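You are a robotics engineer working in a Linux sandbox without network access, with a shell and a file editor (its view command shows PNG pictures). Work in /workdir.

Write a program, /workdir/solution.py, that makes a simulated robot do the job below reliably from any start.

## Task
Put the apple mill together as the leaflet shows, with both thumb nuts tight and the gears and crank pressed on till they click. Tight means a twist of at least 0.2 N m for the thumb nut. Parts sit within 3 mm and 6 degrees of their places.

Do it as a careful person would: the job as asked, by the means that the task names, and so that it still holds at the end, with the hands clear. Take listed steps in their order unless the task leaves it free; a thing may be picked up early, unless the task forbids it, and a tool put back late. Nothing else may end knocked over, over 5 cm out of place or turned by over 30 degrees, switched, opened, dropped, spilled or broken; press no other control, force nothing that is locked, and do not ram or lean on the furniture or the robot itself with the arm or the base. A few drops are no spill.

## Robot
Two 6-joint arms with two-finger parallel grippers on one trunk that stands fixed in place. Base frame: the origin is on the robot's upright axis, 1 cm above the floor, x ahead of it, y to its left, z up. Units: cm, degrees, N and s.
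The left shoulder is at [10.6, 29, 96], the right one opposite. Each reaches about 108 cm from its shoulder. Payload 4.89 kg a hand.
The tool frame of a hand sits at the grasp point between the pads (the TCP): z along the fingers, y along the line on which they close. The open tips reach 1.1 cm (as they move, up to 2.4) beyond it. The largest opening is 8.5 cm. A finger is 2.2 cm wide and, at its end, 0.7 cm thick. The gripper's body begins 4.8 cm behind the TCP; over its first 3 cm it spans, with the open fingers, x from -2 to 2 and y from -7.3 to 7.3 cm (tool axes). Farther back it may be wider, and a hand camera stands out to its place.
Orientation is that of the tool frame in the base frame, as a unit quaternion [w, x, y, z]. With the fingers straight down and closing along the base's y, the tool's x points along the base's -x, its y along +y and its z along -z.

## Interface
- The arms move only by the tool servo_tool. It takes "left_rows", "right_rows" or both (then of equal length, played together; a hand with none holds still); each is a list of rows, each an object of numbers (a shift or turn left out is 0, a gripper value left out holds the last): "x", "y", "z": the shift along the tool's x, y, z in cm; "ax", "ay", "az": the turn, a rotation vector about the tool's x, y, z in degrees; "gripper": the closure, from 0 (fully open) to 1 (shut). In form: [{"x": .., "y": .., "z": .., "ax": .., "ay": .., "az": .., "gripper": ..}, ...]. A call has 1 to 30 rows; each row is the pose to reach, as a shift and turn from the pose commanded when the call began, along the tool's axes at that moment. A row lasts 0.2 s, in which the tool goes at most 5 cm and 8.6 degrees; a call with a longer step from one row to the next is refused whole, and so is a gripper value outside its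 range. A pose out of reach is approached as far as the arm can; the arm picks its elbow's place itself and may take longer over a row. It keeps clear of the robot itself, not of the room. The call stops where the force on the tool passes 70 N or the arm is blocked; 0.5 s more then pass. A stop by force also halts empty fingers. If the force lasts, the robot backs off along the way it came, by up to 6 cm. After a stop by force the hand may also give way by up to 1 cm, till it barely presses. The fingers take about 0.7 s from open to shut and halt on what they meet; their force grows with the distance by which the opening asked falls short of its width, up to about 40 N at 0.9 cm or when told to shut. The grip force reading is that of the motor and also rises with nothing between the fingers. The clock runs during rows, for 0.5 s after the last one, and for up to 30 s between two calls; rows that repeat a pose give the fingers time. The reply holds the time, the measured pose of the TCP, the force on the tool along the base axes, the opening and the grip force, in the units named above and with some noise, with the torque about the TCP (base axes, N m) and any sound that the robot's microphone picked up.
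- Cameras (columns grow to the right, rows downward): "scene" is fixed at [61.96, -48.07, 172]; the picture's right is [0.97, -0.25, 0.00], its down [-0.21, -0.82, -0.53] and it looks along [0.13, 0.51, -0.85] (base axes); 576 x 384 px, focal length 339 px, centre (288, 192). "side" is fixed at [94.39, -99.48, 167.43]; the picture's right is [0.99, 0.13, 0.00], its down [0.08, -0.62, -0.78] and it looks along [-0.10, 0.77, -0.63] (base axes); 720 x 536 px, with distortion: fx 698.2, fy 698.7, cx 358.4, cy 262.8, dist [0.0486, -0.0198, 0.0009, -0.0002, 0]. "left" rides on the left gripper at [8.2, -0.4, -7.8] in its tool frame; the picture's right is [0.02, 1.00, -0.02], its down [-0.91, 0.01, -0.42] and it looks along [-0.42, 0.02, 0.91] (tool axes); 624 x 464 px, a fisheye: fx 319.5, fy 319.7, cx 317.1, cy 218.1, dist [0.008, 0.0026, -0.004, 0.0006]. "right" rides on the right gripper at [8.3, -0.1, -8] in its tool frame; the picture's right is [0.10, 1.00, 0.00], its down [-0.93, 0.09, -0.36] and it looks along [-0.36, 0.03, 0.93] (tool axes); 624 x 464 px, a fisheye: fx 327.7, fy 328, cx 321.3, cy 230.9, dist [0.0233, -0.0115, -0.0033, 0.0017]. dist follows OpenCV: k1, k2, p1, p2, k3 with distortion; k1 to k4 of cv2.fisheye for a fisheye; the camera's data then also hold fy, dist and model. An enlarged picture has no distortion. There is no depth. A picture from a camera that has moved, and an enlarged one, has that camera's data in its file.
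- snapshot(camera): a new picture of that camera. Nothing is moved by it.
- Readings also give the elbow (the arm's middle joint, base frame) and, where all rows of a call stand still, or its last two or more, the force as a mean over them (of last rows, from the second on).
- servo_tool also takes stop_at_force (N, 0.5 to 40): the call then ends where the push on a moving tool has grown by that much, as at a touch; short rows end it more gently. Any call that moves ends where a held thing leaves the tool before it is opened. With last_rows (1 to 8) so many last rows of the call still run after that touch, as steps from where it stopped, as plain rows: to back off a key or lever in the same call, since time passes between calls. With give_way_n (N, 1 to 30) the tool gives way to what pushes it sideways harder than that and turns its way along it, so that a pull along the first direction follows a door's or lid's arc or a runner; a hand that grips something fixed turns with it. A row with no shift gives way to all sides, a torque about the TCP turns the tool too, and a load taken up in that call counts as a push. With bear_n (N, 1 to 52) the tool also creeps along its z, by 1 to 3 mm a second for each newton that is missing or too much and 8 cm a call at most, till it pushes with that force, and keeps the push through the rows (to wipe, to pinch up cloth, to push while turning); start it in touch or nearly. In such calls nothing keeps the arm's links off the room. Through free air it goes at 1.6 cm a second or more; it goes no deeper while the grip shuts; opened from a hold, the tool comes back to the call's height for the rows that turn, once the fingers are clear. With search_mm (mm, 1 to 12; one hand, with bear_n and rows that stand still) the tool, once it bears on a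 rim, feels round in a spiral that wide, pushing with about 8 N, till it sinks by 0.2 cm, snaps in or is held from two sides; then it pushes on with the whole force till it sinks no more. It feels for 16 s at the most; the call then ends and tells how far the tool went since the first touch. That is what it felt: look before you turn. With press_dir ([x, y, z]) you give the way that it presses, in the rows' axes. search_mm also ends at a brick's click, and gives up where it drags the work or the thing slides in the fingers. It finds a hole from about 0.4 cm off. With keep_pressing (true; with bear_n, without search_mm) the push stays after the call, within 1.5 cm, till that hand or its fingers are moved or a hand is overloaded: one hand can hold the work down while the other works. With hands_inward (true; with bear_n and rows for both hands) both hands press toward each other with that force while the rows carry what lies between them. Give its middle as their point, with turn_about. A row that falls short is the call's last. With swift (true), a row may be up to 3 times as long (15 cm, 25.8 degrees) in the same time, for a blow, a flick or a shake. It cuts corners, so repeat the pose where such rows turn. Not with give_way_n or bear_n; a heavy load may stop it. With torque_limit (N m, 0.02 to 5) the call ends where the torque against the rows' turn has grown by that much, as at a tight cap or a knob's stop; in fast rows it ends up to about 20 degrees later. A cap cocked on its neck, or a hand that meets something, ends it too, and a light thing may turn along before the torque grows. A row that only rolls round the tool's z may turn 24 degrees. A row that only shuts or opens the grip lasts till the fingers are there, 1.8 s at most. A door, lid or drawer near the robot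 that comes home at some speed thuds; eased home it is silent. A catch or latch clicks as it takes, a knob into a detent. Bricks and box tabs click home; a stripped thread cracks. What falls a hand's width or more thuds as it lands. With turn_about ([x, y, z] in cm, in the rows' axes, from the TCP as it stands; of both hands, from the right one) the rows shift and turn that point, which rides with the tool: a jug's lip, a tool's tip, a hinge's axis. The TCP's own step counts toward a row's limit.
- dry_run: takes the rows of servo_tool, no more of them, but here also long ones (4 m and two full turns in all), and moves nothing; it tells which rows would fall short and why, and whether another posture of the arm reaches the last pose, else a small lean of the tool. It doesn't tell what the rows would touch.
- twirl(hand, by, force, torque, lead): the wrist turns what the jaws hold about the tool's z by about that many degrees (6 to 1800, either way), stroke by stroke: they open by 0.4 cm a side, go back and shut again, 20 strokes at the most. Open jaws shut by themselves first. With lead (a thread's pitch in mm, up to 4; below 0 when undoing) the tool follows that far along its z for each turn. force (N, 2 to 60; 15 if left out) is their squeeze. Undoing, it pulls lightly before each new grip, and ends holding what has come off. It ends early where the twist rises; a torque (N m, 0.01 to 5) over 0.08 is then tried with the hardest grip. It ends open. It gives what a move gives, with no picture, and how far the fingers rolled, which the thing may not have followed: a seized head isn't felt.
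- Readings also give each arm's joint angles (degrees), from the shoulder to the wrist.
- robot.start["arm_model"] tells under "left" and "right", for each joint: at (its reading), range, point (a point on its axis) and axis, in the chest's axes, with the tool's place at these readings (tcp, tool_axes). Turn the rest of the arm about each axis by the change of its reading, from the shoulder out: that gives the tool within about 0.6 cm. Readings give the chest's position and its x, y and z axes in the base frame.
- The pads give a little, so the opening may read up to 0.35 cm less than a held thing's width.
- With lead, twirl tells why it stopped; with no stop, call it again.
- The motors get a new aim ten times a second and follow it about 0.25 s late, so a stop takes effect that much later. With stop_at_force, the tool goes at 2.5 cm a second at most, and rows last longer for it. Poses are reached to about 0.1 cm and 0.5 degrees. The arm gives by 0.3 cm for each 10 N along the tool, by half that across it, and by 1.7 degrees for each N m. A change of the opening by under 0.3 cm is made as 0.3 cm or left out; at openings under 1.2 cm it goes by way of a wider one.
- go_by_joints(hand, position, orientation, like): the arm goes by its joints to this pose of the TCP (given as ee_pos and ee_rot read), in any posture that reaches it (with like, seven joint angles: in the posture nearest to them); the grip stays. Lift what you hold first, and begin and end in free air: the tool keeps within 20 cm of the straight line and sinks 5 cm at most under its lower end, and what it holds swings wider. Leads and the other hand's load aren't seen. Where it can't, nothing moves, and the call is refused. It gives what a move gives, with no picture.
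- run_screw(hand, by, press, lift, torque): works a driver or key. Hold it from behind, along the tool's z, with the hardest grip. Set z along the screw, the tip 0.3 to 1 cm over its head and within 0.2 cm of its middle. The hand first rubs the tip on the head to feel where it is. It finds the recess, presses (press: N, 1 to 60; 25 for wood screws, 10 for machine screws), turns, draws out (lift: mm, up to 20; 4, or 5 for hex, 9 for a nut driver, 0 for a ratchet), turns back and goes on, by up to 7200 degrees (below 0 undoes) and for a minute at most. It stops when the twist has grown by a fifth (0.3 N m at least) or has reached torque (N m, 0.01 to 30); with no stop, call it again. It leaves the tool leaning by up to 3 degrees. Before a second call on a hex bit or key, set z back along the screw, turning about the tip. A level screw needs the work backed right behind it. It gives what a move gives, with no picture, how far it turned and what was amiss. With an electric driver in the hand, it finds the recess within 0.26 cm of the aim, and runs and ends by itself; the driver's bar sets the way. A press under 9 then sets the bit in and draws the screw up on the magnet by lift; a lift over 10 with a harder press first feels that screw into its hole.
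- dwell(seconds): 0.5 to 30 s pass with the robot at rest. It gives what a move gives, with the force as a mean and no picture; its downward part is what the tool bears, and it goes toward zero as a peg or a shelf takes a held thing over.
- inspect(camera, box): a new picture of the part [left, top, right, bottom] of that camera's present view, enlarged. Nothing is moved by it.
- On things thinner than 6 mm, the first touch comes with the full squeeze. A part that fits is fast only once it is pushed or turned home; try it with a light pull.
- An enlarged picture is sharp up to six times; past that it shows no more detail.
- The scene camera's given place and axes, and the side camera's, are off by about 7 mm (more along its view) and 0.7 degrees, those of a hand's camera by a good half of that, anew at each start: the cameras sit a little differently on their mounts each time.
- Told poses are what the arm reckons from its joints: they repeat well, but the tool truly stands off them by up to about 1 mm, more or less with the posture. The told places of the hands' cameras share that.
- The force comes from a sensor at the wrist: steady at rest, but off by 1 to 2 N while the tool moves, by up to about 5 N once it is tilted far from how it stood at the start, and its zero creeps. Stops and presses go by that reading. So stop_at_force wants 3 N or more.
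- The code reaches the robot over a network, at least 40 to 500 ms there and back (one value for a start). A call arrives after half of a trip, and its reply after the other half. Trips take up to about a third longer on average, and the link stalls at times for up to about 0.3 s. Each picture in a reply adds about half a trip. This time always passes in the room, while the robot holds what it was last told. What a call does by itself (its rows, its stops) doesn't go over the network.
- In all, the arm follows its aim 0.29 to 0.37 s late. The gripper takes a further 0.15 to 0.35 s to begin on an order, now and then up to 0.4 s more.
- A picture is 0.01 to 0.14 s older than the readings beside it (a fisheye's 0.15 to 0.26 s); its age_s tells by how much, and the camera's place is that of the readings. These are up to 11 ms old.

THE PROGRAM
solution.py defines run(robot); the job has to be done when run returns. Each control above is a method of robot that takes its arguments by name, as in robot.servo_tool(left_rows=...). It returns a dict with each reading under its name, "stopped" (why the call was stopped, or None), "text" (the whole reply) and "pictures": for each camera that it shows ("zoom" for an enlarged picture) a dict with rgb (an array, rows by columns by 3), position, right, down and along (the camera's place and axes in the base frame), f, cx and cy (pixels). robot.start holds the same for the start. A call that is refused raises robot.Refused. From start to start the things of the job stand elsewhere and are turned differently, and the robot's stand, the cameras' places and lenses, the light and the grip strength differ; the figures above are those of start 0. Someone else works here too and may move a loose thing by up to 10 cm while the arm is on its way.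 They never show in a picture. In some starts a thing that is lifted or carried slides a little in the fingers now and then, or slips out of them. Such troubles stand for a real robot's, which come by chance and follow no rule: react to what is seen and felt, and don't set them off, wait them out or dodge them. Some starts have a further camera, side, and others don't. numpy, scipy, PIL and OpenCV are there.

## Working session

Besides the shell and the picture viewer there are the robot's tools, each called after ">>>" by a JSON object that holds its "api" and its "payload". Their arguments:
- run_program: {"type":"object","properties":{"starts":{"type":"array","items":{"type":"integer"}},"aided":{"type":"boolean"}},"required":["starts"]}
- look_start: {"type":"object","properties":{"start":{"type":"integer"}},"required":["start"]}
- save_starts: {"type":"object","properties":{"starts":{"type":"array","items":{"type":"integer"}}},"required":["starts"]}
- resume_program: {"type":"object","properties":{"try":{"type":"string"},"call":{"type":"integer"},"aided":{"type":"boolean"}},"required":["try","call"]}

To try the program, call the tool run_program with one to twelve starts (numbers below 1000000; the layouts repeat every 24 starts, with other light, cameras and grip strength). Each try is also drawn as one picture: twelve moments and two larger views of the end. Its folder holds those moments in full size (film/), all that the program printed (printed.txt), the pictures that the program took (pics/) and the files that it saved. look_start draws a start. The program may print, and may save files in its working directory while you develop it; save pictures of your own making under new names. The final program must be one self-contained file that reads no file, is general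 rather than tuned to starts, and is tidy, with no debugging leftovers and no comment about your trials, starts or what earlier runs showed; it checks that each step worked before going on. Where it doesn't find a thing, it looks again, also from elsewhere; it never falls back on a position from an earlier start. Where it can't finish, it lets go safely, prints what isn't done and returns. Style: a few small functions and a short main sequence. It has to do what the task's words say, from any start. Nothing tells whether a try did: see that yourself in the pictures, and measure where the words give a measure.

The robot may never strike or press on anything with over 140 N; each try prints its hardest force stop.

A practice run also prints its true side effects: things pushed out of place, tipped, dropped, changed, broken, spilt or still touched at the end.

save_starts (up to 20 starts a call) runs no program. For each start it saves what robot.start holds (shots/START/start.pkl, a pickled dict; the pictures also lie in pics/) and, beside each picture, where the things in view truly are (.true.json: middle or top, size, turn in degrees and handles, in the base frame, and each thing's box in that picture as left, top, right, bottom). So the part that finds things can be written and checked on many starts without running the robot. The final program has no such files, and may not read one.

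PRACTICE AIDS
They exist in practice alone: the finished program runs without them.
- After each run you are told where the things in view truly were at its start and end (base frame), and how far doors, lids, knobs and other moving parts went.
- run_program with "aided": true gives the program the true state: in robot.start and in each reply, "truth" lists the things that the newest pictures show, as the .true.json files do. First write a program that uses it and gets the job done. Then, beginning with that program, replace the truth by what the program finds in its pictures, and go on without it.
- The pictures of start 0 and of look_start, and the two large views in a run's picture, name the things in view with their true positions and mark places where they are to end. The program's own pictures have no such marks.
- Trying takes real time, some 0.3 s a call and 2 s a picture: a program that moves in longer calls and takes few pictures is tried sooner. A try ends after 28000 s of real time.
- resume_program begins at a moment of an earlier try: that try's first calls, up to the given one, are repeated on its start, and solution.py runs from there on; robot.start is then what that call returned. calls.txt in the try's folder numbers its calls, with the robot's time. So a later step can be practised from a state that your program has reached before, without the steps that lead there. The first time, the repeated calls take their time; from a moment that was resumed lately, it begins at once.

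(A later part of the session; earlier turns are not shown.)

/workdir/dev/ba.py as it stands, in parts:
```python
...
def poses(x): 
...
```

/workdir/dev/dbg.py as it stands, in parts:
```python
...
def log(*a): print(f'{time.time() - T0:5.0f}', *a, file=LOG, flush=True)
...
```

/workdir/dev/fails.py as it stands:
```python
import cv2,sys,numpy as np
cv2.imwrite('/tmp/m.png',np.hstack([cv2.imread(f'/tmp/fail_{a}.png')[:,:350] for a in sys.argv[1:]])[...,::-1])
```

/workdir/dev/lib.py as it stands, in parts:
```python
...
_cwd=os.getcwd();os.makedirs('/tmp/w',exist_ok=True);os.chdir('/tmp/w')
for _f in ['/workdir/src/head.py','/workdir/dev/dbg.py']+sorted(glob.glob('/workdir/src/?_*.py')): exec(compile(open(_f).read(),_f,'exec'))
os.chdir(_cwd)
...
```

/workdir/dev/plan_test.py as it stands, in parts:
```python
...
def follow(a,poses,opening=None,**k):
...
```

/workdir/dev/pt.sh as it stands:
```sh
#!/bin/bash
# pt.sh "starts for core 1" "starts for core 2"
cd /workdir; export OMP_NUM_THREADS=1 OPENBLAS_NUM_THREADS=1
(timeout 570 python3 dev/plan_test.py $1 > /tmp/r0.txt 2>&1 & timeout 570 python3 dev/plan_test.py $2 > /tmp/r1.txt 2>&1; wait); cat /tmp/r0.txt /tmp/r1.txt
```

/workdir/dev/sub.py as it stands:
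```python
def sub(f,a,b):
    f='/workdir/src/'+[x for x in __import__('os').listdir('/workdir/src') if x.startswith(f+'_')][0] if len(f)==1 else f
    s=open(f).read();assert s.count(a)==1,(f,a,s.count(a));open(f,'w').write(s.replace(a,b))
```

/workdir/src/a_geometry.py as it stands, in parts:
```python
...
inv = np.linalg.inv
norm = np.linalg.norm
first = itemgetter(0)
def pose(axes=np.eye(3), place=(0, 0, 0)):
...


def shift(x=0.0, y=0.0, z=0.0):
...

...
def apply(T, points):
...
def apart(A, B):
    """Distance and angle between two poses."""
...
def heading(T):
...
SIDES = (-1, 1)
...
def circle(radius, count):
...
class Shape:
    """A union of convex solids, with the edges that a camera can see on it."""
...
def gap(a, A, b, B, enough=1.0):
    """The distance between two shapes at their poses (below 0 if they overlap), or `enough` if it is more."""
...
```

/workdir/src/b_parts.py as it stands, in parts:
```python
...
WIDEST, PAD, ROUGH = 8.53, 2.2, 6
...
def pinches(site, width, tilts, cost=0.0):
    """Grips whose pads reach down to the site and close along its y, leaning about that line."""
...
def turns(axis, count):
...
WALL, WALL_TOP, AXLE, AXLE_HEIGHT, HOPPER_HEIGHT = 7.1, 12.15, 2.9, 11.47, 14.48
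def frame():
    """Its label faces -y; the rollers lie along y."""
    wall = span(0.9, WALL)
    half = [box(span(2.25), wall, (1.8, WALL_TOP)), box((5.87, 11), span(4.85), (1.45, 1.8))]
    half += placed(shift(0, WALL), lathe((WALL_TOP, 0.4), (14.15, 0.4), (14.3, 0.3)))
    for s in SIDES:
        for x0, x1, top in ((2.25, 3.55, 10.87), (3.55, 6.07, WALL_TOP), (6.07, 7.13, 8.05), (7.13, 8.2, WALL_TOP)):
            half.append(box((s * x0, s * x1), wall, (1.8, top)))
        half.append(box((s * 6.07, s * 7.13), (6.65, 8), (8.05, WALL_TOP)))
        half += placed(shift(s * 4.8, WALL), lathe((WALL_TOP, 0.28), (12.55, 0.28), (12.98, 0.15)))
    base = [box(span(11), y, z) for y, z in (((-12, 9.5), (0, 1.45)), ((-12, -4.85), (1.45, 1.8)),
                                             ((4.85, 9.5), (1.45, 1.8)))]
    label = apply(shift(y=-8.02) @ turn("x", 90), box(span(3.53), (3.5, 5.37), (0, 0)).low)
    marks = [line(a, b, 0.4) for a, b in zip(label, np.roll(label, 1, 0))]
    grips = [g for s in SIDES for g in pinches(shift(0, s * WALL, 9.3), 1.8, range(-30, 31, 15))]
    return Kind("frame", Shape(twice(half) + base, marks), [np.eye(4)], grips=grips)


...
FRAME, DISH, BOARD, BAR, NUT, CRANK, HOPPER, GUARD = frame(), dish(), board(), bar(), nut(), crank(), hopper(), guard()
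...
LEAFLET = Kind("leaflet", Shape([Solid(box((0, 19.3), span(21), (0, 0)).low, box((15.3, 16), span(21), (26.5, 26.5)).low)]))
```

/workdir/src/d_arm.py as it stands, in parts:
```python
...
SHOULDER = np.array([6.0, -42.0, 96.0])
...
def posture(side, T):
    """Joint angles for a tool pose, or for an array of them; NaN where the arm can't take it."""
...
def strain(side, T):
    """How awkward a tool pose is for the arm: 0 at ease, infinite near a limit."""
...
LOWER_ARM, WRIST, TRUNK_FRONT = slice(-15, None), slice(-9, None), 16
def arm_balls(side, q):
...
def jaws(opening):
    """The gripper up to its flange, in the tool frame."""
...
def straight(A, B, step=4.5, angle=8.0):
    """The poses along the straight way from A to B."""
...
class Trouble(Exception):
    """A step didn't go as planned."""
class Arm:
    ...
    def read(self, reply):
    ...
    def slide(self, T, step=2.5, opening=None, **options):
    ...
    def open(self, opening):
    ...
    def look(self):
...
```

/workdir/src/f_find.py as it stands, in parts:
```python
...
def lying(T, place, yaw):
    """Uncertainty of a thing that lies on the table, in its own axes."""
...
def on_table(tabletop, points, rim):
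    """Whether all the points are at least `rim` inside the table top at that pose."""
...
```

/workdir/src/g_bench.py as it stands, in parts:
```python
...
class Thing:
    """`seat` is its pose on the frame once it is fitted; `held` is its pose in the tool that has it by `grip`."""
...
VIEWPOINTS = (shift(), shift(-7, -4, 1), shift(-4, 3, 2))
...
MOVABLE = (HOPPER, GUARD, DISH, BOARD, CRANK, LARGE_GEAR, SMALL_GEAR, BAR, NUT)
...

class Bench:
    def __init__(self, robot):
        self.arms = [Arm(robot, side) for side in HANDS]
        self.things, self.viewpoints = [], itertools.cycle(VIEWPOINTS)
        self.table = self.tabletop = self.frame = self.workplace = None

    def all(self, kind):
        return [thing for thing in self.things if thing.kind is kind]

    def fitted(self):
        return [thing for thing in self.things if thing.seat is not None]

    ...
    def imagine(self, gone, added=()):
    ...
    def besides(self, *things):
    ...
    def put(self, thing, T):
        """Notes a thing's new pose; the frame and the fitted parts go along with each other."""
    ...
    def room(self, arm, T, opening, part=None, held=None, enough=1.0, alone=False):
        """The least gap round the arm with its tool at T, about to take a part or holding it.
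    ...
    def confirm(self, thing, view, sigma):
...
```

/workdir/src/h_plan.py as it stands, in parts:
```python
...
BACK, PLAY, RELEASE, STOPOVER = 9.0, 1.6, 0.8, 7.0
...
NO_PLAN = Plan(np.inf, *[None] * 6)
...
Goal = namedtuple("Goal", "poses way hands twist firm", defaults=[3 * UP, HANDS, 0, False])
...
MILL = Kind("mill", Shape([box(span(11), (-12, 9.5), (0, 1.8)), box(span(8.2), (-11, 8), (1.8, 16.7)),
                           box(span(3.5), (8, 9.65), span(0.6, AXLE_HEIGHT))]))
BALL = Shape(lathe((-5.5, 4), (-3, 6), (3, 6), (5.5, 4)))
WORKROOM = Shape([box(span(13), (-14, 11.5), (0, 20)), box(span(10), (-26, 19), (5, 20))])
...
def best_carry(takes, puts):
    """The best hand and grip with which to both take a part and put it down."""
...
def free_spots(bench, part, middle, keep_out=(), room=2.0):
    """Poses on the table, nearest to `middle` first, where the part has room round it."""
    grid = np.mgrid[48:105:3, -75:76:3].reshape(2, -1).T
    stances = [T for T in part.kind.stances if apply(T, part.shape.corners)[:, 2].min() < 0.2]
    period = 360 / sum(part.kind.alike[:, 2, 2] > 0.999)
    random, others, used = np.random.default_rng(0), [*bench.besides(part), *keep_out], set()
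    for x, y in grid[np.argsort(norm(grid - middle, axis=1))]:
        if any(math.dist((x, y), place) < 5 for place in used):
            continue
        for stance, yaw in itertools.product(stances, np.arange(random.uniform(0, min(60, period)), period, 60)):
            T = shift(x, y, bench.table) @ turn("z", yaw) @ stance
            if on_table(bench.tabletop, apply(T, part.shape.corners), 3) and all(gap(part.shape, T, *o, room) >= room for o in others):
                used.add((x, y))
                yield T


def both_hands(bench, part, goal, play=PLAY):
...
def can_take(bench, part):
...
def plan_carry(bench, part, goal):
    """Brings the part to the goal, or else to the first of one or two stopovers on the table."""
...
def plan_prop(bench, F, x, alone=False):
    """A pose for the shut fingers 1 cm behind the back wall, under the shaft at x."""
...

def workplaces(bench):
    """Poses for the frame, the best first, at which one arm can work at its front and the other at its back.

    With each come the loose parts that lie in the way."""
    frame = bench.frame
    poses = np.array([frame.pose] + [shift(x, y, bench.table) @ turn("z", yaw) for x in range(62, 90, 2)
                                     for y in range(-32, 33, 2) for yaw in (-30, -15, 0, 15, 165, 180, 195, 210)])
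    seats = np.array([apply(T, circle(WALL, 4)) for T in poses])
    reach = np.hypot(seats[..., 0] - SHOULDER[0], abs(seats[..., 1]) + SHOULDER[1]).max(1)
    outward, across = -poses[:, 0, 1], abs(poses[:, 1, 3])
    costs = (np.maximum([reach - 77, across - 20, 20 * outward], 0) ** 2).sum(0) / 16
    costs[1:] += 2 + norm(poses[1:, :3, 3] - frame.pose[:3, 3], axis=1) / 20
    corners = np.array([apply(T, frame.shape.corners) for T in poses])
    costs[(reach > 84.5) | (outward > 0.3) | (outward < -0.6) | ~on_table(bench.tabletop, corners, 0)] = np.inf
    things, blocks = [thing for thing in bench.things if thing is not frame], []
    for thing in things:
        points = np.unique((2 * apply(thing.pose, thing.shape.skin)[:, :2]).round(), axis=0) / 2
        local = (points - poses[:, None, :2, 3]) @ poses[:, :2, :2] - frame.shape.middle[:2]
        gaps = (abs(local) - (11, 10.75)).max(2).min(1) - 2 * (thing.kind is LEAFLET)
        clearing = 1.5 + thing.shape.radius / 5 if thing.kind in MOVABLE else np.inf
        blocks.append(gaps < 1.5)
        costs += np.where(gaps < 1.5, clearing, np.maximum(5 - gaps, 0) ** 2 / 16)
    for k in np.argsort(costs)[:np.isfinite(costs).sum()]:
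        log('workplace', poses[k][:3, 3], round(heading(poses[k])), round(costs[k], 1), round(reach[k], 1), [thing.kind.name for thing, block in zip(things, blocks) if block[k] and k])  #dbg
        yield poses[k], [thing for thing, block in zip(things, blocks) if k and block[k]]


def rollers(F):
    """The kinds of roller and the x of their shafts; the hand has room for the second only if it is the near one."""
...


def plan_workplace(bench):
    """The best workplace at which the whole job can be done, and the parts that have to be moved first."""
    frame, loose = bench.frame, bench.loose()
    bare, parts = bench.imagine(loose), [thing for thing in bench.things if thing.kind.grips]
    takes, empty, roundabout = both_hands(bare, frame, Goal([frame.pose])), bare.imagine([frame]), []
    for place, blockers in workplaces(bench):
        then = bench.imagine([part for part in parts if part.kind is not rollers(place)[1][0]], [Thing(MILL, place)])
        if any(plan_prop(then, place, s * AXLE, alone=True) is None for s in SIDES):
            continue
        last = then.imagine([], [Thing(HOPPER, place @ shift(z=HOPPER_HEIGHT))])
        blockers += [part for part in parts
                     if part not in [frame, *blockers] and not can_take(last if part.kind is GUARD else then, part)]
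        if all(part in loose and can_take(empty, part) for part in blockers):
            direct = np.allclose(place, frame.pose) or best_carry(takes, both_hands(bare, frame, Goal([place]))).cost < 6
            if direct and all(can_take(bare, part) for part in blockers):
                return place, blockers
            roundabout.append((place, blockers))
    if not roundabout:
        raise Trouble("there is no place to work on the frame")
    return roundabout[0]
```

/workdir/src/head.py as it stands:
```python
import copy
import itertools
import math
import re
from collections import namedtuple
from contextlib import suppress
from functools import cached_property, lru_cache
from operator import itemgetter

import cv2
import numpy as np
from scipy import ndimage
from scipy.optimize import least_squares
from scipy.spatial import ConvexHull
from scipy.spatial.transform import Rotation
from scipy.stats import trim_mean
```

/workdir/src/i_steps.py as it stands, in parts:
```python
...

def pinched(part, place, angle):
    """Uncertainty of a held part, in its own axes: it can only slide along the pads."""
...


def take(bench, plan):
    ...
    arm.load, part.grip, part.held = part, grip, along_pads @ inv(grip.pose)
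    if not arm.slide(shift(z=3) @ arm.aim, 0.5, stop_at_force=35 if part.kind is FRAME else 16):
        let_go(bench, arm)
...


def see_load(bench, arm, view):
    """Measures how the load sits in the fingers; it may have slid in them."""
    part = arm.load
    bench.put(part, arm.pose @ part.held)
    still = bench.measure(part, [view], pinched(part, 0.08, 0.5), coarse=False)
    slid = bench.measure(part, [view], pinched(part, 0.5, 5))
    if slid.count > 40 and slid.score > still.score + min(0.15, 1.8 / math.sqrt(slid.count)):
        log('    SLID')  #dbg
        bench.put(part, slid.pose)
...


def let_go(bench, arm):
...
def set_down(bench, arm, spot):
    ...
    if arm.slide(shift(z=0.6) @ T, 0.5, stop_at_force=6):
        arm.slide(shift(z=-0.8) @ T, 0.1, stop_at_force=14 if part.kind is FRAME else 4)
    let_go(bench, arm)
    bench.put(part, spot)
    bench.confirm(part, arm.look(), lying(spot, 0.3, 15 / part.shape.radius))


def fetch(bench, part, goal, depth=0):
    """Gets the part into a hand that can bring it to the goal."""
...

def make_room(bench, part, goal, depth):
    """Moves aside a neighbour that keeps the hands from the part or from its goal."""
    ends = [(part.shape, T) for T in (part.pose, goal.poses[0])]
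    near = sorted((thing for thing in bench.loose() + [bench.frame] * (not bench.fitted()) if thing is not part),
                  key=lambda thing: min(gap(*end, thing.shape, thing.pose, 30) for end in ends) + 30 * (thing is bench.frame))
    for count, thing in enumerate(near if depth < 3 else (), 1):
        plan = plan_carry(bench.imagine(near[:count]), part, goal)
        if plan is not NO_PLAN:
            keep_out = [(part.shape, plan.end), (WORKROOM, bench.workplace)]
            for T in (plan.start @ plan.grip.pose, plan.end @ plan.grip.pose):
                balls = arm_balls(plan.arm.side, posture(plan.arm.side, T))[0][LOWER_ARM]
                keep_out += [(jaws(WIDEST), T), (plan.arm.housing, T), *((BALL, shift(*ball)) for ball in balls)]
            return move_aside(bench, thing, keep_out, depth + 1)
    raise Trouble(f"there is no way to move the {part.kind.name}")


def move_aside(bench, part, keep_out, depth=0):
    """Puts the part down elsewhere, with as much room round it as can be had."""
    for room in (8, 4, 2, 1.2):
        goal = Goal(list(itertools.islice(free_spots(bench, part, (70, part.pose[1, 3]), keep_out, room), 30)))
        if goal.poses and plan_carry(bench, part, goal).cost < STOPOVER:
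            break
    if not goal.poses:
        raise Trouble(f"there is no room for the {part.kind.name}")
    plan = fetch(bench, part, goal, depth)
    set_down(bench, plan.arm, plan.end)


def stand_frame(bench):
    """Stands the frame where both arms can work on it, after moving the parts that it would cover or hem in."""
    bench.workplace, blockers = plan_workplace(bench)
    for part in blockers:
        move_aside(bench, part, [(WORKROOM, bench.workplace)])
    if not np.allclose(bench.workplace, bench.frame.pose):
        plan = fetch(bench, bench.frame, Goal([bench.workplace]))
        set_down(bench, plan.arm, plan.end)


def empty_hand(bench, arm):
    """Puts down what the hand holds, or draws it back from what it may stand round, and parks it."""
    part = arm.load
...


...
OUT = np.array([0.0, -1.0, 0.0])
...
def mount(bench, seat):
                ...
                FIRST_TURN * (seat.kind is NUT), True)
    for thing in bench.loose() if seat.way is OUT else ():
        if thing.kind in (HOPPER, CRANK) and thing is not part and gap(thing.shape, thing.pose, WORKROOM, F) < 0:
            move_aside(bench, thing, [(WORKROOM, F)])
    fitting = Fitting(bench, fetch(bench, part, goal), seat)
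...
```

View /tmp/m.png

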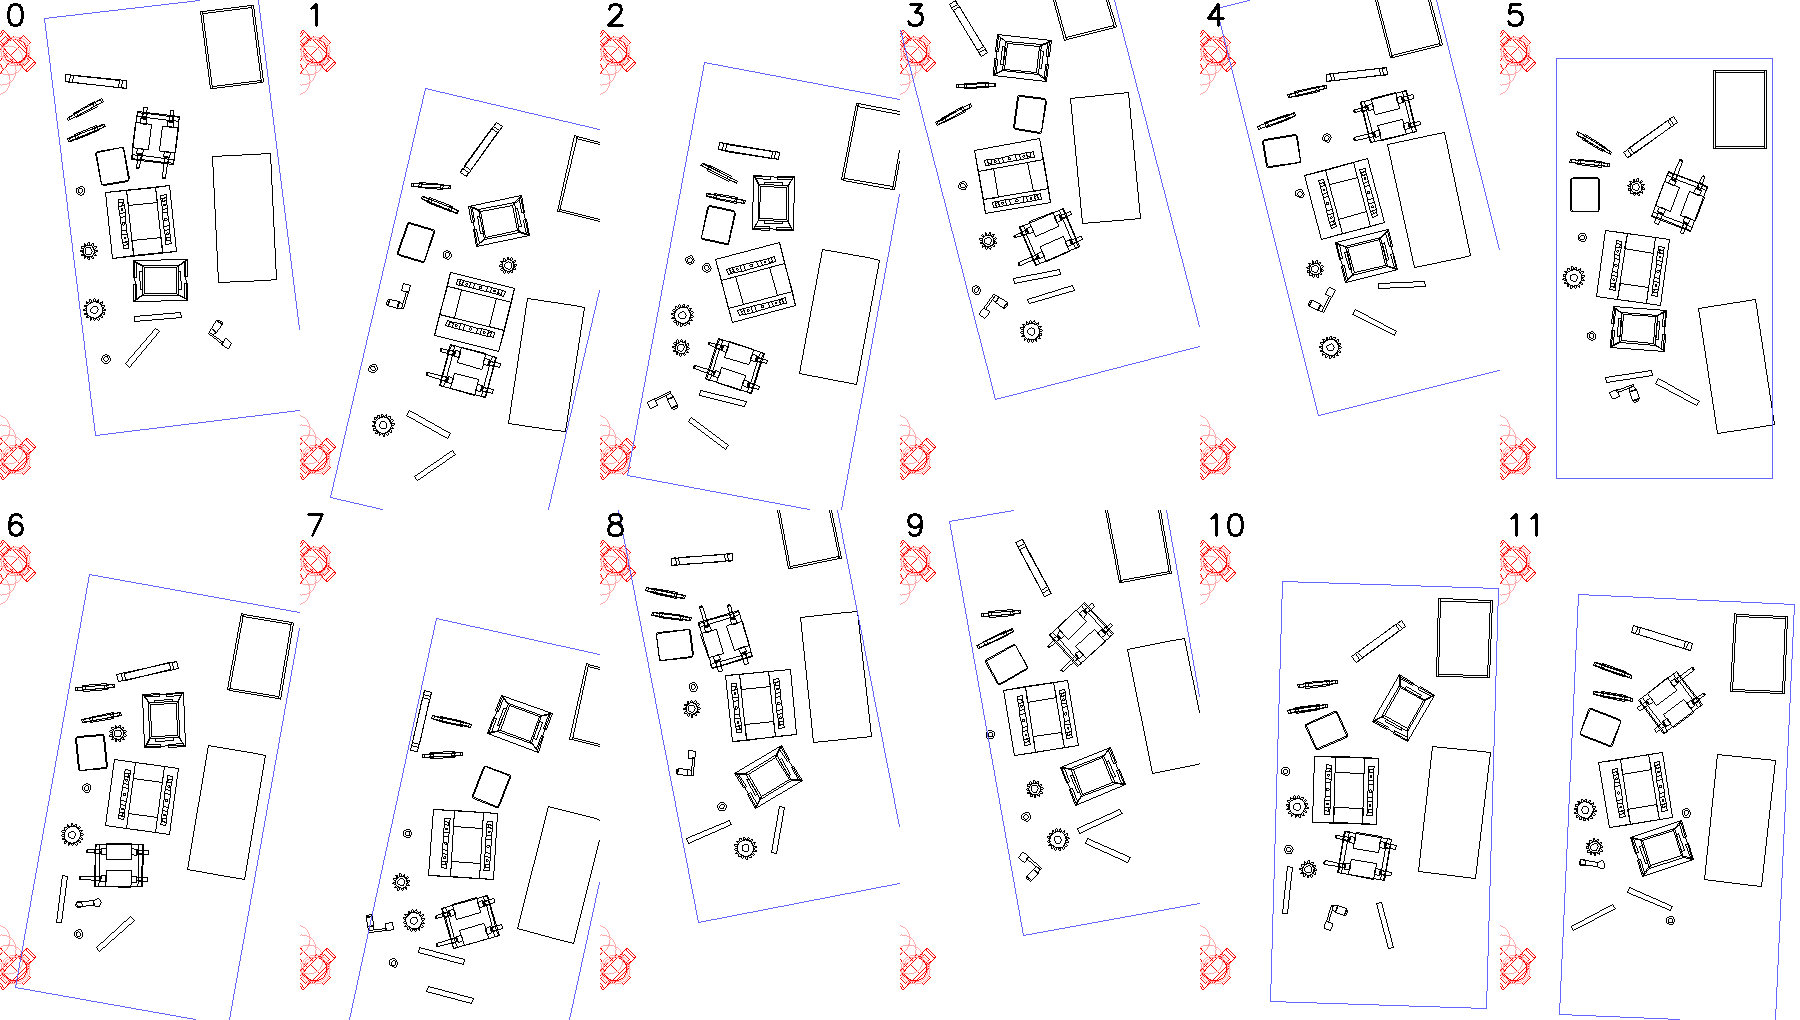

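```bash
cd /workdir && cp -r src /tmp/src_023 && cat > /tmp/e.py <<'E'
exec(open('dev/sub.py').read())
sub('src/head.py','from scipy.optimize import least_squares\n','from scipy.sparse import csgraph, csr_matrix\n')
sub('b','pinches(shift(0, s * WALL, 9.3), 1.8, range(-30, 31, 15))]','pinches(shift(0, s * WALL, 8.6), 1.8, range(-30, 31, 15), max(s, 0))]')
sub('g','''        self.things, self.viewpoints = [], itertools.cycle(VIEWPOINTS)
        self.table = self.tabletop = self.frame = self.workplace = None''','''        self.things, self.reserved, self.viewpoints = [], [], itertools.cycle(VIEWPOINTS)
        self.table = self.tabletop = self.frame = None''')
sub('g','''class Bench:
''','''class Bench:
    """The arms and the things on the table; nothing is put down in the `reserved` shapes."""

''')
s=open('src/h_plan.py').read()
a=s.index('def workplaces(bench):');b=s.index('def rollers(F):')
s=s[:a]+'''class Ways:
    """The best ways for the frame over the table, from where it stands to each pose of a grid.

    A way costs by its length, by how near it passes things, and by the loose parts that must be moved out of it."""

    def __init__(self, bench):
        frame, middle = bench.frame, shift(*BASE.middle[:2])
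        grid = np.array([[[shift(x, y)] for y in range(-56, 57, 2)] for x in range(-44, 15, 2)])
        grid = grid @ frame.pose @ middle @ turns("z", 48) @ inv(middle)
        self.poses, nodes = grid.reshape(-1, 4, 4), np.arange(grid.size // 16).reshape(grid.shape[:3])
        self.start = abs(self.poses - frame.pose).sum((1, 2)).argmin()
        self.things = [thing for thing in bench.things if thing is not frame]
        self.room = np.array([self.gaps([(thing.shape, thing.pose)]) for thing in self.things])
        self.blocked = self.room < np.minimum(1.8, self.room[:, [self.start]] - 0.3)
        clearing = np.array([1.5 + thing.shape.radius / 5 if thing.kind in MOVABLE else 1e3 for thing in self.things])
        toll = 0.08 + 0.04 * np.clip(3.5 - self.room, 0, 2).sum(0) + 1e3 * ~on_table(bench.tabletop, self.spread([BASE.middle]), 8)
        a = nodes[1:-1, 1:-1].ravel()
        steps = [(x, y, 0) for x in (-1, 0, 1) for y in (-1, 0, 1) if x or y] + [(0, 0, s) for s in SIDES]
        ends = [np.roll(nodes, step, (0, 1, 2))[1:-1, 1:-1].ravel() for step in steps]
        costs = [norm(step) * toll[b] + clearing @ (self.blocked[:, b] > self.blocked[:, a]) for step, b in zip(steps, ends)]
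        graph = csr_matrix((np.concatenate(costs), (np.tile(a, len(steps)), np.concatenate(ends))), (nodes.size,) * 2)
        self.costs, self.before = csgraph.dijkstra(graph, indices=self.start, return_predecessors=True, limit=100)
        self.costs[~on_table(bench.tabletop, self.spread(BASE.corners), 0)] = np.inf

    def spread(self, points):
        """Where these points of the frame are at each pose."""
        return points @ self.poses[:, :3, :3].transpose(0, 2, 1) + self.poses[:, None, :3, 3]

    def gaps(self, things):
        """At each pose, the distance from the frame's outline to the nearest of the (shape, pose) things."""
        points = np.vstack([apply(T, shape.skin) for shape, T in things])
        points = np.unique((2 * points[points[:, 2] < self.poses[0, 2, 3] + 15, :2]).round() @ (0.5, 0.5j))
        middles, back = np.complex64([self.spread([BASE.middle])[:, 0, :2] @ (1, 1j), self.poses[:, :2, 0] @ (1, -1j)])
        least = np.full(len(middles), np.inf, np.float32)
        for point in np.complex64(points):
            local = (point - middles) * back
            least = np.minimum(least, np.maximum(abs(local.real) - 11, abs(local.imag) - 10.75))
        return least

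    def best(self, costs):
        """With these costs for the poses added: unlike ways, the best first, each with the parts that lie in it."""
        costs = costs + self.costs
        while np.isfinite(costs.min()):
            nodes = [costs.argmin()]
            change = self.poses - self.poses[nodes[0]]
            log('way to', self.poses[nodes[0]][:3, 3], round(heading(self.poses[nodes[0]])), round(costs.min(), 1))  #dbg
            costs[(norm(change[:, :2, 3], axis=1) < 2.5) & (norm(change[:, :2, 0], axis=1) < 0.2)] = np.inf
            while nodes[-1] != self.start:
                nodes.append(self.before[nodes[-1]])
            yield self.poses[nodes[::-1]], list(itertools.compress(self.things, self.blocked[:, nodes].any(1)))


def plan_shove(bench, way):
    """The hand and grip that bring the frame farthest along its way, and over how many poses."""
    takes = both_hands(bench, bench.frame, Goal([bench.frame.pose]))
    for count in range(len(way), 1, -1):
        puts = both_hands(bench, bench.frame, Goal([way[count - 1]]))
        for holds in puts:
            for grip, bounds in holds.bounds.items():
                bounds += strain(holds.arm.side, way[:count] @ grip.pose).max()
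        plan = best_carry(takes, puts)
        if plan is not NO_PLAN:
            return plan, count
    raise Trouble("neither hand can move the frame")


def workplaces(bench):
    """Ways to poses of the frame at which one arm can work at its front and the other at its back."""
    ways = Ways(bench)
    seats = ways.spread(circle(WALL, 4))
    reach = np.hypot(seats[..., 0] - SHOULDER[0], abs(seats[..., 1]) - SHOULDER[1]).max(1)
    outward, across = -ways.poses[:, 0, 1], abs(ways.poses[:, 1, 3])
    costs = (np.maximum([reach - 77, across - 20, 20 * outward, *(5 - ways.room) * ~ways.blocked], 0) ** 2).sum(0) / 16
    costs[ways.start] -= 2
    costs[(reach > 84.5) | (outward > 0.3) | (outward < -0.6)] = np.inf
    return ways.best(costs)


'''+s[b:]
a=s.index('def plan_workplace(bench):')
s=s[:a]+'''def plan_workplace(bench):
    """The way to the best workplace at which the whole job can be done, and the parts that have to be moved first."""
    frame, loose = bench.frame, bench.loose()
    bare, parts = bench.imagine(loose), [thing for thing in bench.things if thing.kind.grips]
    empty, roundabout = bare.imagine([frame]), []
    for way, blockers in itertools.islice(workplaces(bench), 150):
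        place = way[-1]
        then = bench.imagine([part for part in parts if part.kind is not rollers(place)[1][0]], [Thing(MILL, place)])
        if any(plan_prop(then, place, s * AXLE, alone=True) is None for s in SIDES):
            continue
        last = then.imagine([], [Thing(HOPPER, place @ shift(z=HOPPER_HEIGHT))])
        blockers += [part for part in parts
                     if part not in [frame, *blockers] and not can_take(last if part.kind is GUARD else then, part)]
        log('  blockers', [(part.kind.name, can_take(bare, part)) for part in blockers])  #dbg
        if all(part in loose and can_take(empty, part) for part in blockers):
            if all(can_take(bare, part) for part in blockers):
                return way, blockers
            roundabout.append((way, blockers))
    if not roundabout:
        raise Trouble("there is no place to work on the frame")
    return roundabout[0]
'''
s=s.replace('''BALL = Shape(''','''BASE = Shape(MILL.shape.solids[:1])
BALL = Shape(''')
open('src/h_plan.py','w').write(s)
E
grep -n "least_squares" src/*.py; grep -n "SHOULDER" src/*.py; python3 /tmp/e.py
```

```text
src/head.py:13:from scipy.optimize import least_squares
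src/d_arm.py:5:SHOULDER = np.array([6.0, -42.0, 96.0])
src/d_arm.py:16:    upper = shift(*SHOULDER) @ turn("z", q[0]) @ turn("y", q[1])
src/d_arm.py:29:    x, y, z = np.moveaxis(T[..., :3, 3] - HAND_LENGTH * T[..., :3, 2] - SHOULDER, -1, 0)
src/g_bench.py:26:    inward = unit((mirrored(side, shift(*SHOULDER))[:3, 3] - T[:3, 3]) * (1, 1, 0))
src/h_plan.py:148:    reach = np.hypot(seats[..., 0] - SHOULDER[0], abs(seats[..., 1]) + SHOULDER[1]).max(1)
```

```bash
cd /workdir && cat > /tmp/e.py <<'E'
exec(open('dev/sub.py').read())
sub('h','abs(seats[..., 1]) - SHOULDER[1]','abs(seats[..., 1]) + SHOULDER[1]')
sub('h','np.array([self.gaps([(thing.shape, thing.pose)]) for thing in self.things])','np.array([self.gaps([(thing.shape, thing.pose)]) - 2 * (thing.kind is LEAFLET) for thing in self.things])')
sub('h','others, used = np.random.default_rng(0), [*bench.besides(part), *keep_out], set()','others, used = np.random.default_rng(0), [*bench.besides(part), *keep_out], set()')
sub('i','''    if not arm.slide(shift(z=3) @ arm.aim, 0.5, stop_at_force=35 if part.kind is FRAME else 16):''','''    if not arm.slide(shift(z=LIFT) @ arm.aim, 0.5, stop_at_force=40 if part.kind is FRAME else 16):''')
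sub('i','''def pinched(part''','''LIFT = 2.6


def pinched(part''')
sub('i','''        arm.slide(shift(z=-0.8) @ T, 0.1, stop_at_force=14 if part.kind is FRAME else 4)
    let_go(bench, arm)
    bench.put(part, spot)
    bench.confirm(part, arm.look(), lying(spot, 0.3, 15 / part.shape.radius))
''','''        arm.slide(shift(z=-0.8) @ T, 0.1, stop_at_force=4)
    leave_at(bench, arm, spot)


def leave_at(bench, arm, spot):
    part = arm.load
    let_go(bench, arm)
    bench.put(part, spot)
    bench.confirm(part, arm.look(), lying(spot, 0.5, 25 / part.shape.radius))
''')
s=open('src/i_steps.py').read()
a=s.index('def make_room(');b=s.index('def empty_hand(')
s=s[:a]+'''def make_room(bench, part, goal, depth):
    """Moves aside a neighbour that keeps the hands from the part or from its goal."""
    ends = [(part.shape, T) for T in (part.pose, goal.poses[0])]
    near = sorted((thing for thing in bench.loose() + [bench.frame] * (not bench.fitted()) if thing is not part),
                  key=lambda thing: min(gap(*end, thing.shape, thing.pose, 30) for end in ends) + 30 * (thing is bench.frame))
    for count, thing in enumerate(near if depth < 3 else (), 1):
        plan = plan_carry(bench.imagine(near[:count]), part, goal)
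        if plan is NO_PLAN:
            continue
        keep_out = [(part.shape, plan.end)]
        for T in (plan.start @ plan.grip.pose, plan.end @ plan.grip.pose):
            balls = arm_balls(plan.arm.side, posture(plan.arm.side, T))[0][LOWER_ARM]
            keep_out += [(jaws(WIDEST), T), (plan.arm.housing, T), *((BALL, shift(*ball)) for ball in balls)]
        if thing is not bench.frame:
            return move_aside(bench, thing, keep_out, depth + 1)
        ways = Ways(bench)
        for way, blockers in ways.best(np.where(ways.gaps(keep_out) > 3, 0, np.inf)):
            return move_frame(bench, way, blockers, depth + 1)
    raise Trouble(f"there is no way to move the {part.kind.name}")


def move_aside(bench, part, keep_out=(), depth=0):
    """Puts the part down elsewhere, with as much room round it as can be had."""
    for room in (8, 4, 2, 1.2):
        spots = free_spots(bench, part, (70, part.pose[1, 3]), [*keep_out, *bench.reserved], room)
        goal = Goal(list(itertools.islice(spots, 30)))
        if goal.poses and plan_carry(bench, part, goal).cost < STOPOVER:
            break
    if not goal.poses:
        raise Trouble(f"there is no room for the {part.kind.name}")
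    plan = fetch(bench, part, goal, depth)
    set_down(bench, plan.arm, plan.end)


def move_frame(bench, way, blockers, depth=0):
    """Clears the way and takes the frame along it, barely off the table, as it is heavy for a grip on one wall.

    False if the frame had to give way meanwhile."""
    bench.reserved += [(BASE, T) for T in way[::2]]
    for part in blockers:
        move_aside(bench, part, depth=depth)
        if np.greater(apart(bench.frame.pose, way[0]), (1, 3)).any():
            return False
    while len(way) > 1:
        plan, count = plan_shove(bench, way)
        take(bench, plan)
        tools = [plan.arm.aim, *(shift(z=LIFT) @ way[1:count] @ plan.grip.pose), plan.end @ plan.grip.pose]
        if not plan.arm.follow([T for A, B in zip(tools, tools[1:]) for T in straight(A, B, 0.5, 2.6)], stop_at_force=40):
            raise Trouble("the frame met something")
        leave_at(bench, plan.arm, plan.end)
        way = way[count - 1:]
    return True


def stand_frame(bench):
    """Stands the frame where both arms can work on it, after moving the parts that it would hit or hem in."""
    for _ in range(3):
        way, blockers = plan_workplace(bench)
        bench.reserved = [(WORKROOM, way[-1])]
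        if move_frame(bench, way, blockers):
            return
    raise Trouble("the frame can't be brought to a workplace")


'''+s[b:]
open('src/i_steps.py','w').write(s)
sub('i','''    part = arm.load
    if part:
        for spot''','''    part = arm.load
    if part and part.kind is FRAME:
        arm.slide(shift(z=bench.table + part.grip.pose[2, 3] - arm.aim[2, 3]) @ arm.aim, 0.4, stop_at_force=40)
        let_go(bench, arm)
    elif part:
        for spot''')
sub('i','''    for thing in bench.loose() if seat.way is OUT else ():''','''    bench.reserved = [(WORKROOM, F)]
    for thing in bench.loose() if seat.way is OUT else ():''')
sub('i','move_aside(bench, thing, [(WORKROOM, F)])','move_aside(bench, thing)')
E
python3 /tmp/e.py && time timeout 550 python3 dev/plan_test.py -v 0 | grep -v "fit \|hover\|checkp" | head -60
```

```text
    way to [72.45  5.83 73.  ] -159 10.6
      blockers [('hopper', True), ('small gear', True)]
    plan hopper right 0.6 direct [ 99. -36.  73.] tool z [-0.    0.28 -0.96] [ 0.17  0.22 -0.96]
    plan small gear left 0.0 direct [87. 66. 73.] tool z [ 0.  0. -1.] [ 0.  0. -1.]
    plan frame left 0.0 direct [72.45  5.83 73.  ] tool z [ 0. -0. -1.] [-0. -0. -1.]
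    plan pulp dish left 0.0 direct [72.45  5.83 74.45] tool z [ 0.  0. -1.] [ 0. -0. -1.]
    plan short roller left 0.0 direct [75.16  6.87 84.47] tool z [ 0.  0. -1.] [ 0. -0. -1.]
    plan long roller left 3.4 direct [69.74  4.79 84.47] tool z [ 0.  0. -1.] [ 0.74  0.28 -0.61]
    plan scraper board left 1.1 direct [78.61  8.2  81.05] tool z [ 0.  0. -1.] [ 0. -0. -1.]
    plan scraper board left 1.2 direct [66.29  3.47 81.05] tool z [ 0.  0. -1.] [ 0. -0. -1.]
    plan bearing bar right 2.6 direct [69.9  12.46 85.15] tool z [ 0.  0. -1.] [ 0.  0. -1.]
    plan bearing bar right 2.7 direct [74.99 -0.8  85.15] tool z [-0. -0. -1.] [ 0.  0. -1.]
    plan thumb nut left 7.9 stopover [ 78. -12.  73.] tool z [ 0.06 -0.16 -0.98] [ 0.17  0.03 -0.98]
    plan thumb nut right 0.6 direct [69.9  12.46 86.35] tool z [ 0.  0. -1.] [ 0.  0. -1.]
    plan thumb nut right 0.6 direct [74.99 -0.8  86.35] tool z [ 0.  0. -1.] [ 0.  0. -1.]
    plan small gear left 5.5 direct [72.23 14.48 84.47] tool z [ 0.75 -0.15 -0.64] [ 0.23 -0.6  -0.77]
    plan large gear left 6.0 direct [66.82 12.4  84.47] tool z [ 0.55 -0.54 -0.64] [ 0.37 -0.55 -0.75]
    plan hopper right 0.6 direct [ 87. -45.  73.] tool z [ 0.17  0.22 -0.96] [-0.07  0.27 -0.96]
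    plan crank right 33.4 stopover [ 75.  -18.   74.3] tool z [ 0.5   0.25 -0.83] [-0.44  0.34 -0.83]
    plan crank left 17.4 stopover [63. 21. 73.] tool z [ 0.7  -0.11 -0.71] [ 0.26 -0.66 -0.71]
    plan crank left 5.8 direct [65.76 15.16 84.47] tool z [ 0.66  0.26 -0.71] [ 0.25 -0.66 -0.71]
    plan hopper right 0.6 direct [72.45  5.83 87.48] tool z [-0.07  0.27 -0.96] [-0.1   0.26 -0.96]
    plan finger guard left 0.0 direct [72.45  5.83 94.68] tool z [ 0. -0. -1.] [ 0.  0. -1.]
0 [83. 11.] -84 -> [72.  6.] -159 hopR1 geaL0 fraL0 disL0 rolL0 rolL3 boaL1 boaL1 barR3 barR3 nutL8> nutR1 nutR1 geaL5 geaL6 hopR1 craR33> craL17> craL6 hopR1 guaL0 ok 22 s
real	0m22.214s
user	0m25.279s
sys	0m0.100s
```

```bash
cd /workdir && cat > /tmp/e.py <<'E'
exec(open('dev/sub.py').read())
sub('i','''0.5, stop_at_force=40 if part.kind is FRAME else 16):''','''0.5, **({} if part.kind is FRAME else {"stop_at_force": 16})):''')
sub('i','''        take(bench, plan)
        tools = [plan.arm.aim, *(shift(z=LIFT) @ way[1:count] @ plan.grip.pose), plan.end @ plan.grip.pose]
        if not plan.arm.follow([T for A, B in zip(tools, tools[1:]) for T in straight(A, B, 0.5, 2.6)], stop_at_force=40):
            raise Trouble("the frame met something")
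        leave_at(bench, plan.arm, plan.end)
''','''        take(bench, plan)
        arm = plan.arm
        tools = [arm.aim, *(shift(z=LIFT) @ way[1:count] @ plan.grip.pose)]
        if not arm.follow([T for A, B in zip(tools, tools[1:]) for T in straight(A, B, 0.5, 2.6)], stop_at_force=30):
            raise Trouble("the frame met something")
        arm.slide(plan.end @ plan.grip.pose, 0.4, stop_at_force=40)
        leave_at(bench, arm, plan.end)
''')
E
python3 /tmp/e.py && dev/pt.sh "1 2 3 4 5" "6 7 8 9 10 11 124"
```

```text
1 [ 94. -18.] -14 -> [ 94. -18.] -14 craL0 hopR3 FAIL there is no way to move the small gear 25 s
2 [ 87. -10.] -165 -> [ 79. -16.] -180 nutL0 fraL0 disR0 rolR0 rolR3 boaL6 boaL2 barR2 barR2 nutL8> nutR1 nutR1 hopR2 geaL5 geaL6 craR24> craL17> craL6 hopR1 guaL2 ok 15 s
3 [73. 25.] -170 -> [73. 25.] -170 disL0 rolL0 rolL3 boaL1 boaL1 barL3 barR3 nutL1 nutL1 geaL5 geaL6 craR17> craL6 hopL1 guaL0 ok 9 s
4 [84. 19.] -75 -> [74. 22.] -30 disL0 nutL0 fraL0 disL0 rolL2 rolL4 boaL1 boaL1 barR3 hopL1 barR12> barL2 nutL1 nutL1 geaR5 geaR6 craR17> craR6 hopL1 guaL0 ok 15 s
5 [81. -4.] -98 -> [ 76. -13.] -23 hopR1 fraR0 disL0 rolL0 rolL4 boaL1 boaR2 barR2 barR5 nutR1 nutR1 geaR5 geaR6 craR24> craL17> craR6 hopR1 guaL1 ok 16 s
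6 [ 84. -11.] -98 -> [71. -8.] -150 disL0 geaL0 nutR0 fraR0 disL0 rolR0 rolR3 boaL1 boaL1 barR4 barR2 nutR1 nutR1 geaL5 geaL6 craR13> craL6 hopL1 guaL0 ok 11 s
7 [ 91. -27.] -94 -> [ 78. -21.] -12 nutR0 fraR0 disR3 rolR0 rolR3 boaL2 boaR1 barR2 barR2 nutR1 nutR1 geaR5 geaR6 craR19> craR8 hopL2 guaL2 ok 7 s
8 [88. 20.] 96 -> [71.  3.] 6 craR0 hopL1 fraL1 disL0 rolL0 rolL4 boaL1 boaL1 barR2 barR3 nutR8> nutL1 nutL1 geaR5 geaR6 craR17> craR6 hopL1 guaL0 ok 17 s
9 [83. 16.] -81 -> [76. 15.] 9 nutL0 fraL0 disL0 rolL0 rolL3 boaL1 boaL1 barR5 barR4 nutR3 nutL1 hopL2 geaR5 geaR6 craR17> craR6 hopL1 guaL0 ok 9 s
10 [85. -8.] -92 -> [74.  5.] -2 disL0 nutL0 boaR0 fraR0 disL0 rolR0 rolR3 boaL1 boaR1 barR3 barR3 nutR1 nutL1 geaR5 geaR6 craR24> craR17> craR6 hopL1 guaL0 ok 14 s
11 [82. -8.] -81 -> [75. -1.] -36 disR0 fraL0 disR0 rolL0 rolL3 boaL1 boaR2 barR2 barR3 nutR1 hopR1 nutR9> nutL1 geaR5 geaR6 craR13> craR6 hopR1 guaL0 ok 12 s
124 [ 73. -27.] 70 -> [ 73. -27.] 70  FAIL there is no place to work on the frame 44 s
```

```bash
cd /workdir && timeout 550 python3 dev/plan_test.py -v 1 > /tmp/v1.txt; grep -B1 blockers /tmp/v1.txt | grep -v "^--" | paste - - | sed 's/  */ /g; s/, True//g' | awk 'NR%4==1' | cut -c1-200| head -40; tail -22 /tmp/v1.txt | cut -c1-200; python3 dev/fails.py 1 124
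```

```text
 way to [ 71.5 -17.79 73.9 ] -14 6.5	 blockers [('crank'), ('small gear', False)]
 way to [ 73.81 -19.91 73.9 ] -29 7.7	 blockers [('crank'), ('small gear', False)]
 way to [ 75.34 -13.76 73.9 ] -7 9.6	 blockers [('crank'), ('pulp dish'), ('small gear', False)]
 way to [ 75.94 -18. 73.9 ] -36 11.0	 blockers [('crank'), ('pulp dish'), ('small gear', False)]
 way to [ 70.9 -20.21 73.9 ] 166 11.9	 blockers [('crank'), ('small gear', False)]
 way to [ 77.94 -16. 73.9 ] -36 12.2	 blockers [('crank'), ('pulp dish'), ('small gear', False)]
 way to [75.66 -5.84 73.9 ] -22 13.4	 blockers [('crank'), ('pulp dish'), ('thumb nut'), ('small gear', False)]
 way to [ 79.38 -18.24 73.9 ] -172 14.8	 blockers [('crank'), ('small gear', False)]
 way to [ 79.06 -18.24 73.9 ] 174 16.2	 blockers [('crank'), ('small gear', False)]
 way to [ 77.84 -14.07 73.9 ] -149 19.0	 blockers [('crank'), ('pulp dish'), ('thumb nut'), ('small gear', False)]
 way to [74.9 -4.21 73.9 ] 166 21.7	 blockers [('crank'), ('pulp dish'), ('thumb nut'), ('small gear', False)]
    way to [ 77.38 -16.24  73.9 ] -172 18.2
      blockers [('crank', True), ('pulp dish', True), ('thumb nut', True), ('small gear', False)]
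    way to [ 77.84 -14.07  73.9 ] -149 19.0
      blockers [('crank', True), ('pulp dish', True), ('thumb nut', True), ('small gear', False)]
    way to [75.06 -8.24 73.9 ] 174 19.3
      blockers [('crank', True), ('pulp dish', True), ('thumb nut', True), ('small gear', False)]
    way to [ 77.38 -12.24  73.9 ] -172 20.0
      blockers [('crank', True), ('pulp dish', True), ('thumb nut', True), ('small gear', False)]
    way to [ 77.06 -10.24  73.9 ] 174 20.0
      blockers [('crank', True), ('pulp dish', True), ('thumb nut', True), ('small gear', False)]
    way to [74.9  -4.21 73.9 ] 166 21.7
      blockers [('crank', True), ('pulp dish', True), ('thumb nut', True), ('small gear', False)]
    way to [81.5  26.21 73.9 ] -14 33.7
      blockers [('finger guard', True), ('hopper', True), ('scraper board', True), ('scraper board', True), ('small gear', False), ('thumb nut', True)]
    way to [80.9  23.79 73.9 ] 166 39.4
      blockers [('finger guard', True), ('hopper', True), ('scraper board', True), ('scraper board', True), ('small gear', False), ('thumb nut', True)]
    plan crank left 0.0 direct [78.  42.  75.2] tool z [ 0.01  0.03 -1.  ] [-0.02 -0.02 -1.  ]
    way to [105.66  16.16  73.9 ] -22 13.6
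    plan hopper right 3.4 direct [102.  -75.   73.9] tool z [ 0.34  0.41 -0.85] [ 0.51  0.17 -0.85]
    way to [105.66  16.16  73.9 ] -22 8.4
    way to [105.66  16.16  73.9 ] -22 8.4
1 [ 94. -18.] -14 -> [ 94. -18.] -14 craL0 hopR3 FAIL there is no way to move the small gear 26 sTraceback (most recent call last):
  File "/workdir/dev/plan_test.py", line 25, in <module>
    stand_frame(b)
    ~~~~~~~~~~~^^^
  File "/workdir/src/i_steps.py", line 144, in stand_frame
    if move_frame(bench, way, blockers):
       ~~~~~~~~~~^^^^^^^^^^^^^^^^^^^^^^
  File "/workdir/src/i_steps.py", line 123, in move_frame
    move_aside(bench, part, depth=depth)
    ~~~~~~~~~~^^^^^^^^^^^^^^^^^^^^^^^^^^
  File "/workdir/src/i_steps.py", line 113, in move_aside
    plan = fetch(bench, part, goal, depth)
  File "/workdir/src/i_steps.py", line 74, in fetch
    make_room(bench, part, goal, depth)
    ~~~~~~~~~^^^^^^^^^^^^^^^^^^^^^^^^^^
  File "/workdir/src/i_steps.py", line 100, in make_room
    return move_frame(bench, way, blockers, depth + 1)
  File "/workdir/src/i_steps.py", line 123, in move_frame
    move_aside(bench, part, depth=depth)
    ~~~~~~~~~~^^^^^^^^^^^^^^^^^^^^^^^^^^
  File "/workdir/src/i_steps.py", line 113, in move_aside
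    plan = fetch(bench, part, goal, depth)
  File "/workdir/src/i_steps.py", line 74, in fetch
    make_room(bench, part, goal, depth)
    ~~~~~~~~~^^^^^^^^^^^^^^^^^^^^^^^^^^
  File "/workdir/src/i_steps.py", line 100, in make_room
    return move_frame(bench, way, blockers, depth + 1)
  File "/workdir/src/i_steps.py", line 123, in move_frame
    move_aside(bench, part, depth=depth)
    ~~~~~~~~~~^^^^^^^^^^^^^^^^^^^^^^^^^^
  File "/workdir/src/i_steps.py", line 113, in move_aside
    plan = fetch(bench, part, goal, depth)
  File "/workdir/src/i_steps.py", line 74, in fetch
    make_room(bench, part, goal, depth)
    ~~~~~~~~~^^^^^^^^^^^^^^^^^^^^^^^^^^
  File "/workdir/src/i_steps.py", line 100, in make_room
    return move_frame(bench, way, blockers, depth + 1)
  File "/workdir/src/i_steps.py", line 123, in move_frame
    move_aside(bench, part, depth=depth)
    ~~~~~~~~~~^^^^^^^^^^^^^^^^^^^^^^^^^^
  File "/workdir/src/i_steps.py", line 113, in move_aside
    plan = fetch(bench, part, goal, depth)
  File "/workdir/src/i_steps.py", line 74, in fetch
    make_room(bench, part, goal, depth)
    ~~~~~~~~~^^^^^^^^^^^^^^^^^^^^^^^^^^
  File "/workdir/src/i_steps.py", line 101, in make_room
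    raise Trouble(f"there is no way to move the {part.kind.name}")
Trouble: there is no way to move the small gear
```

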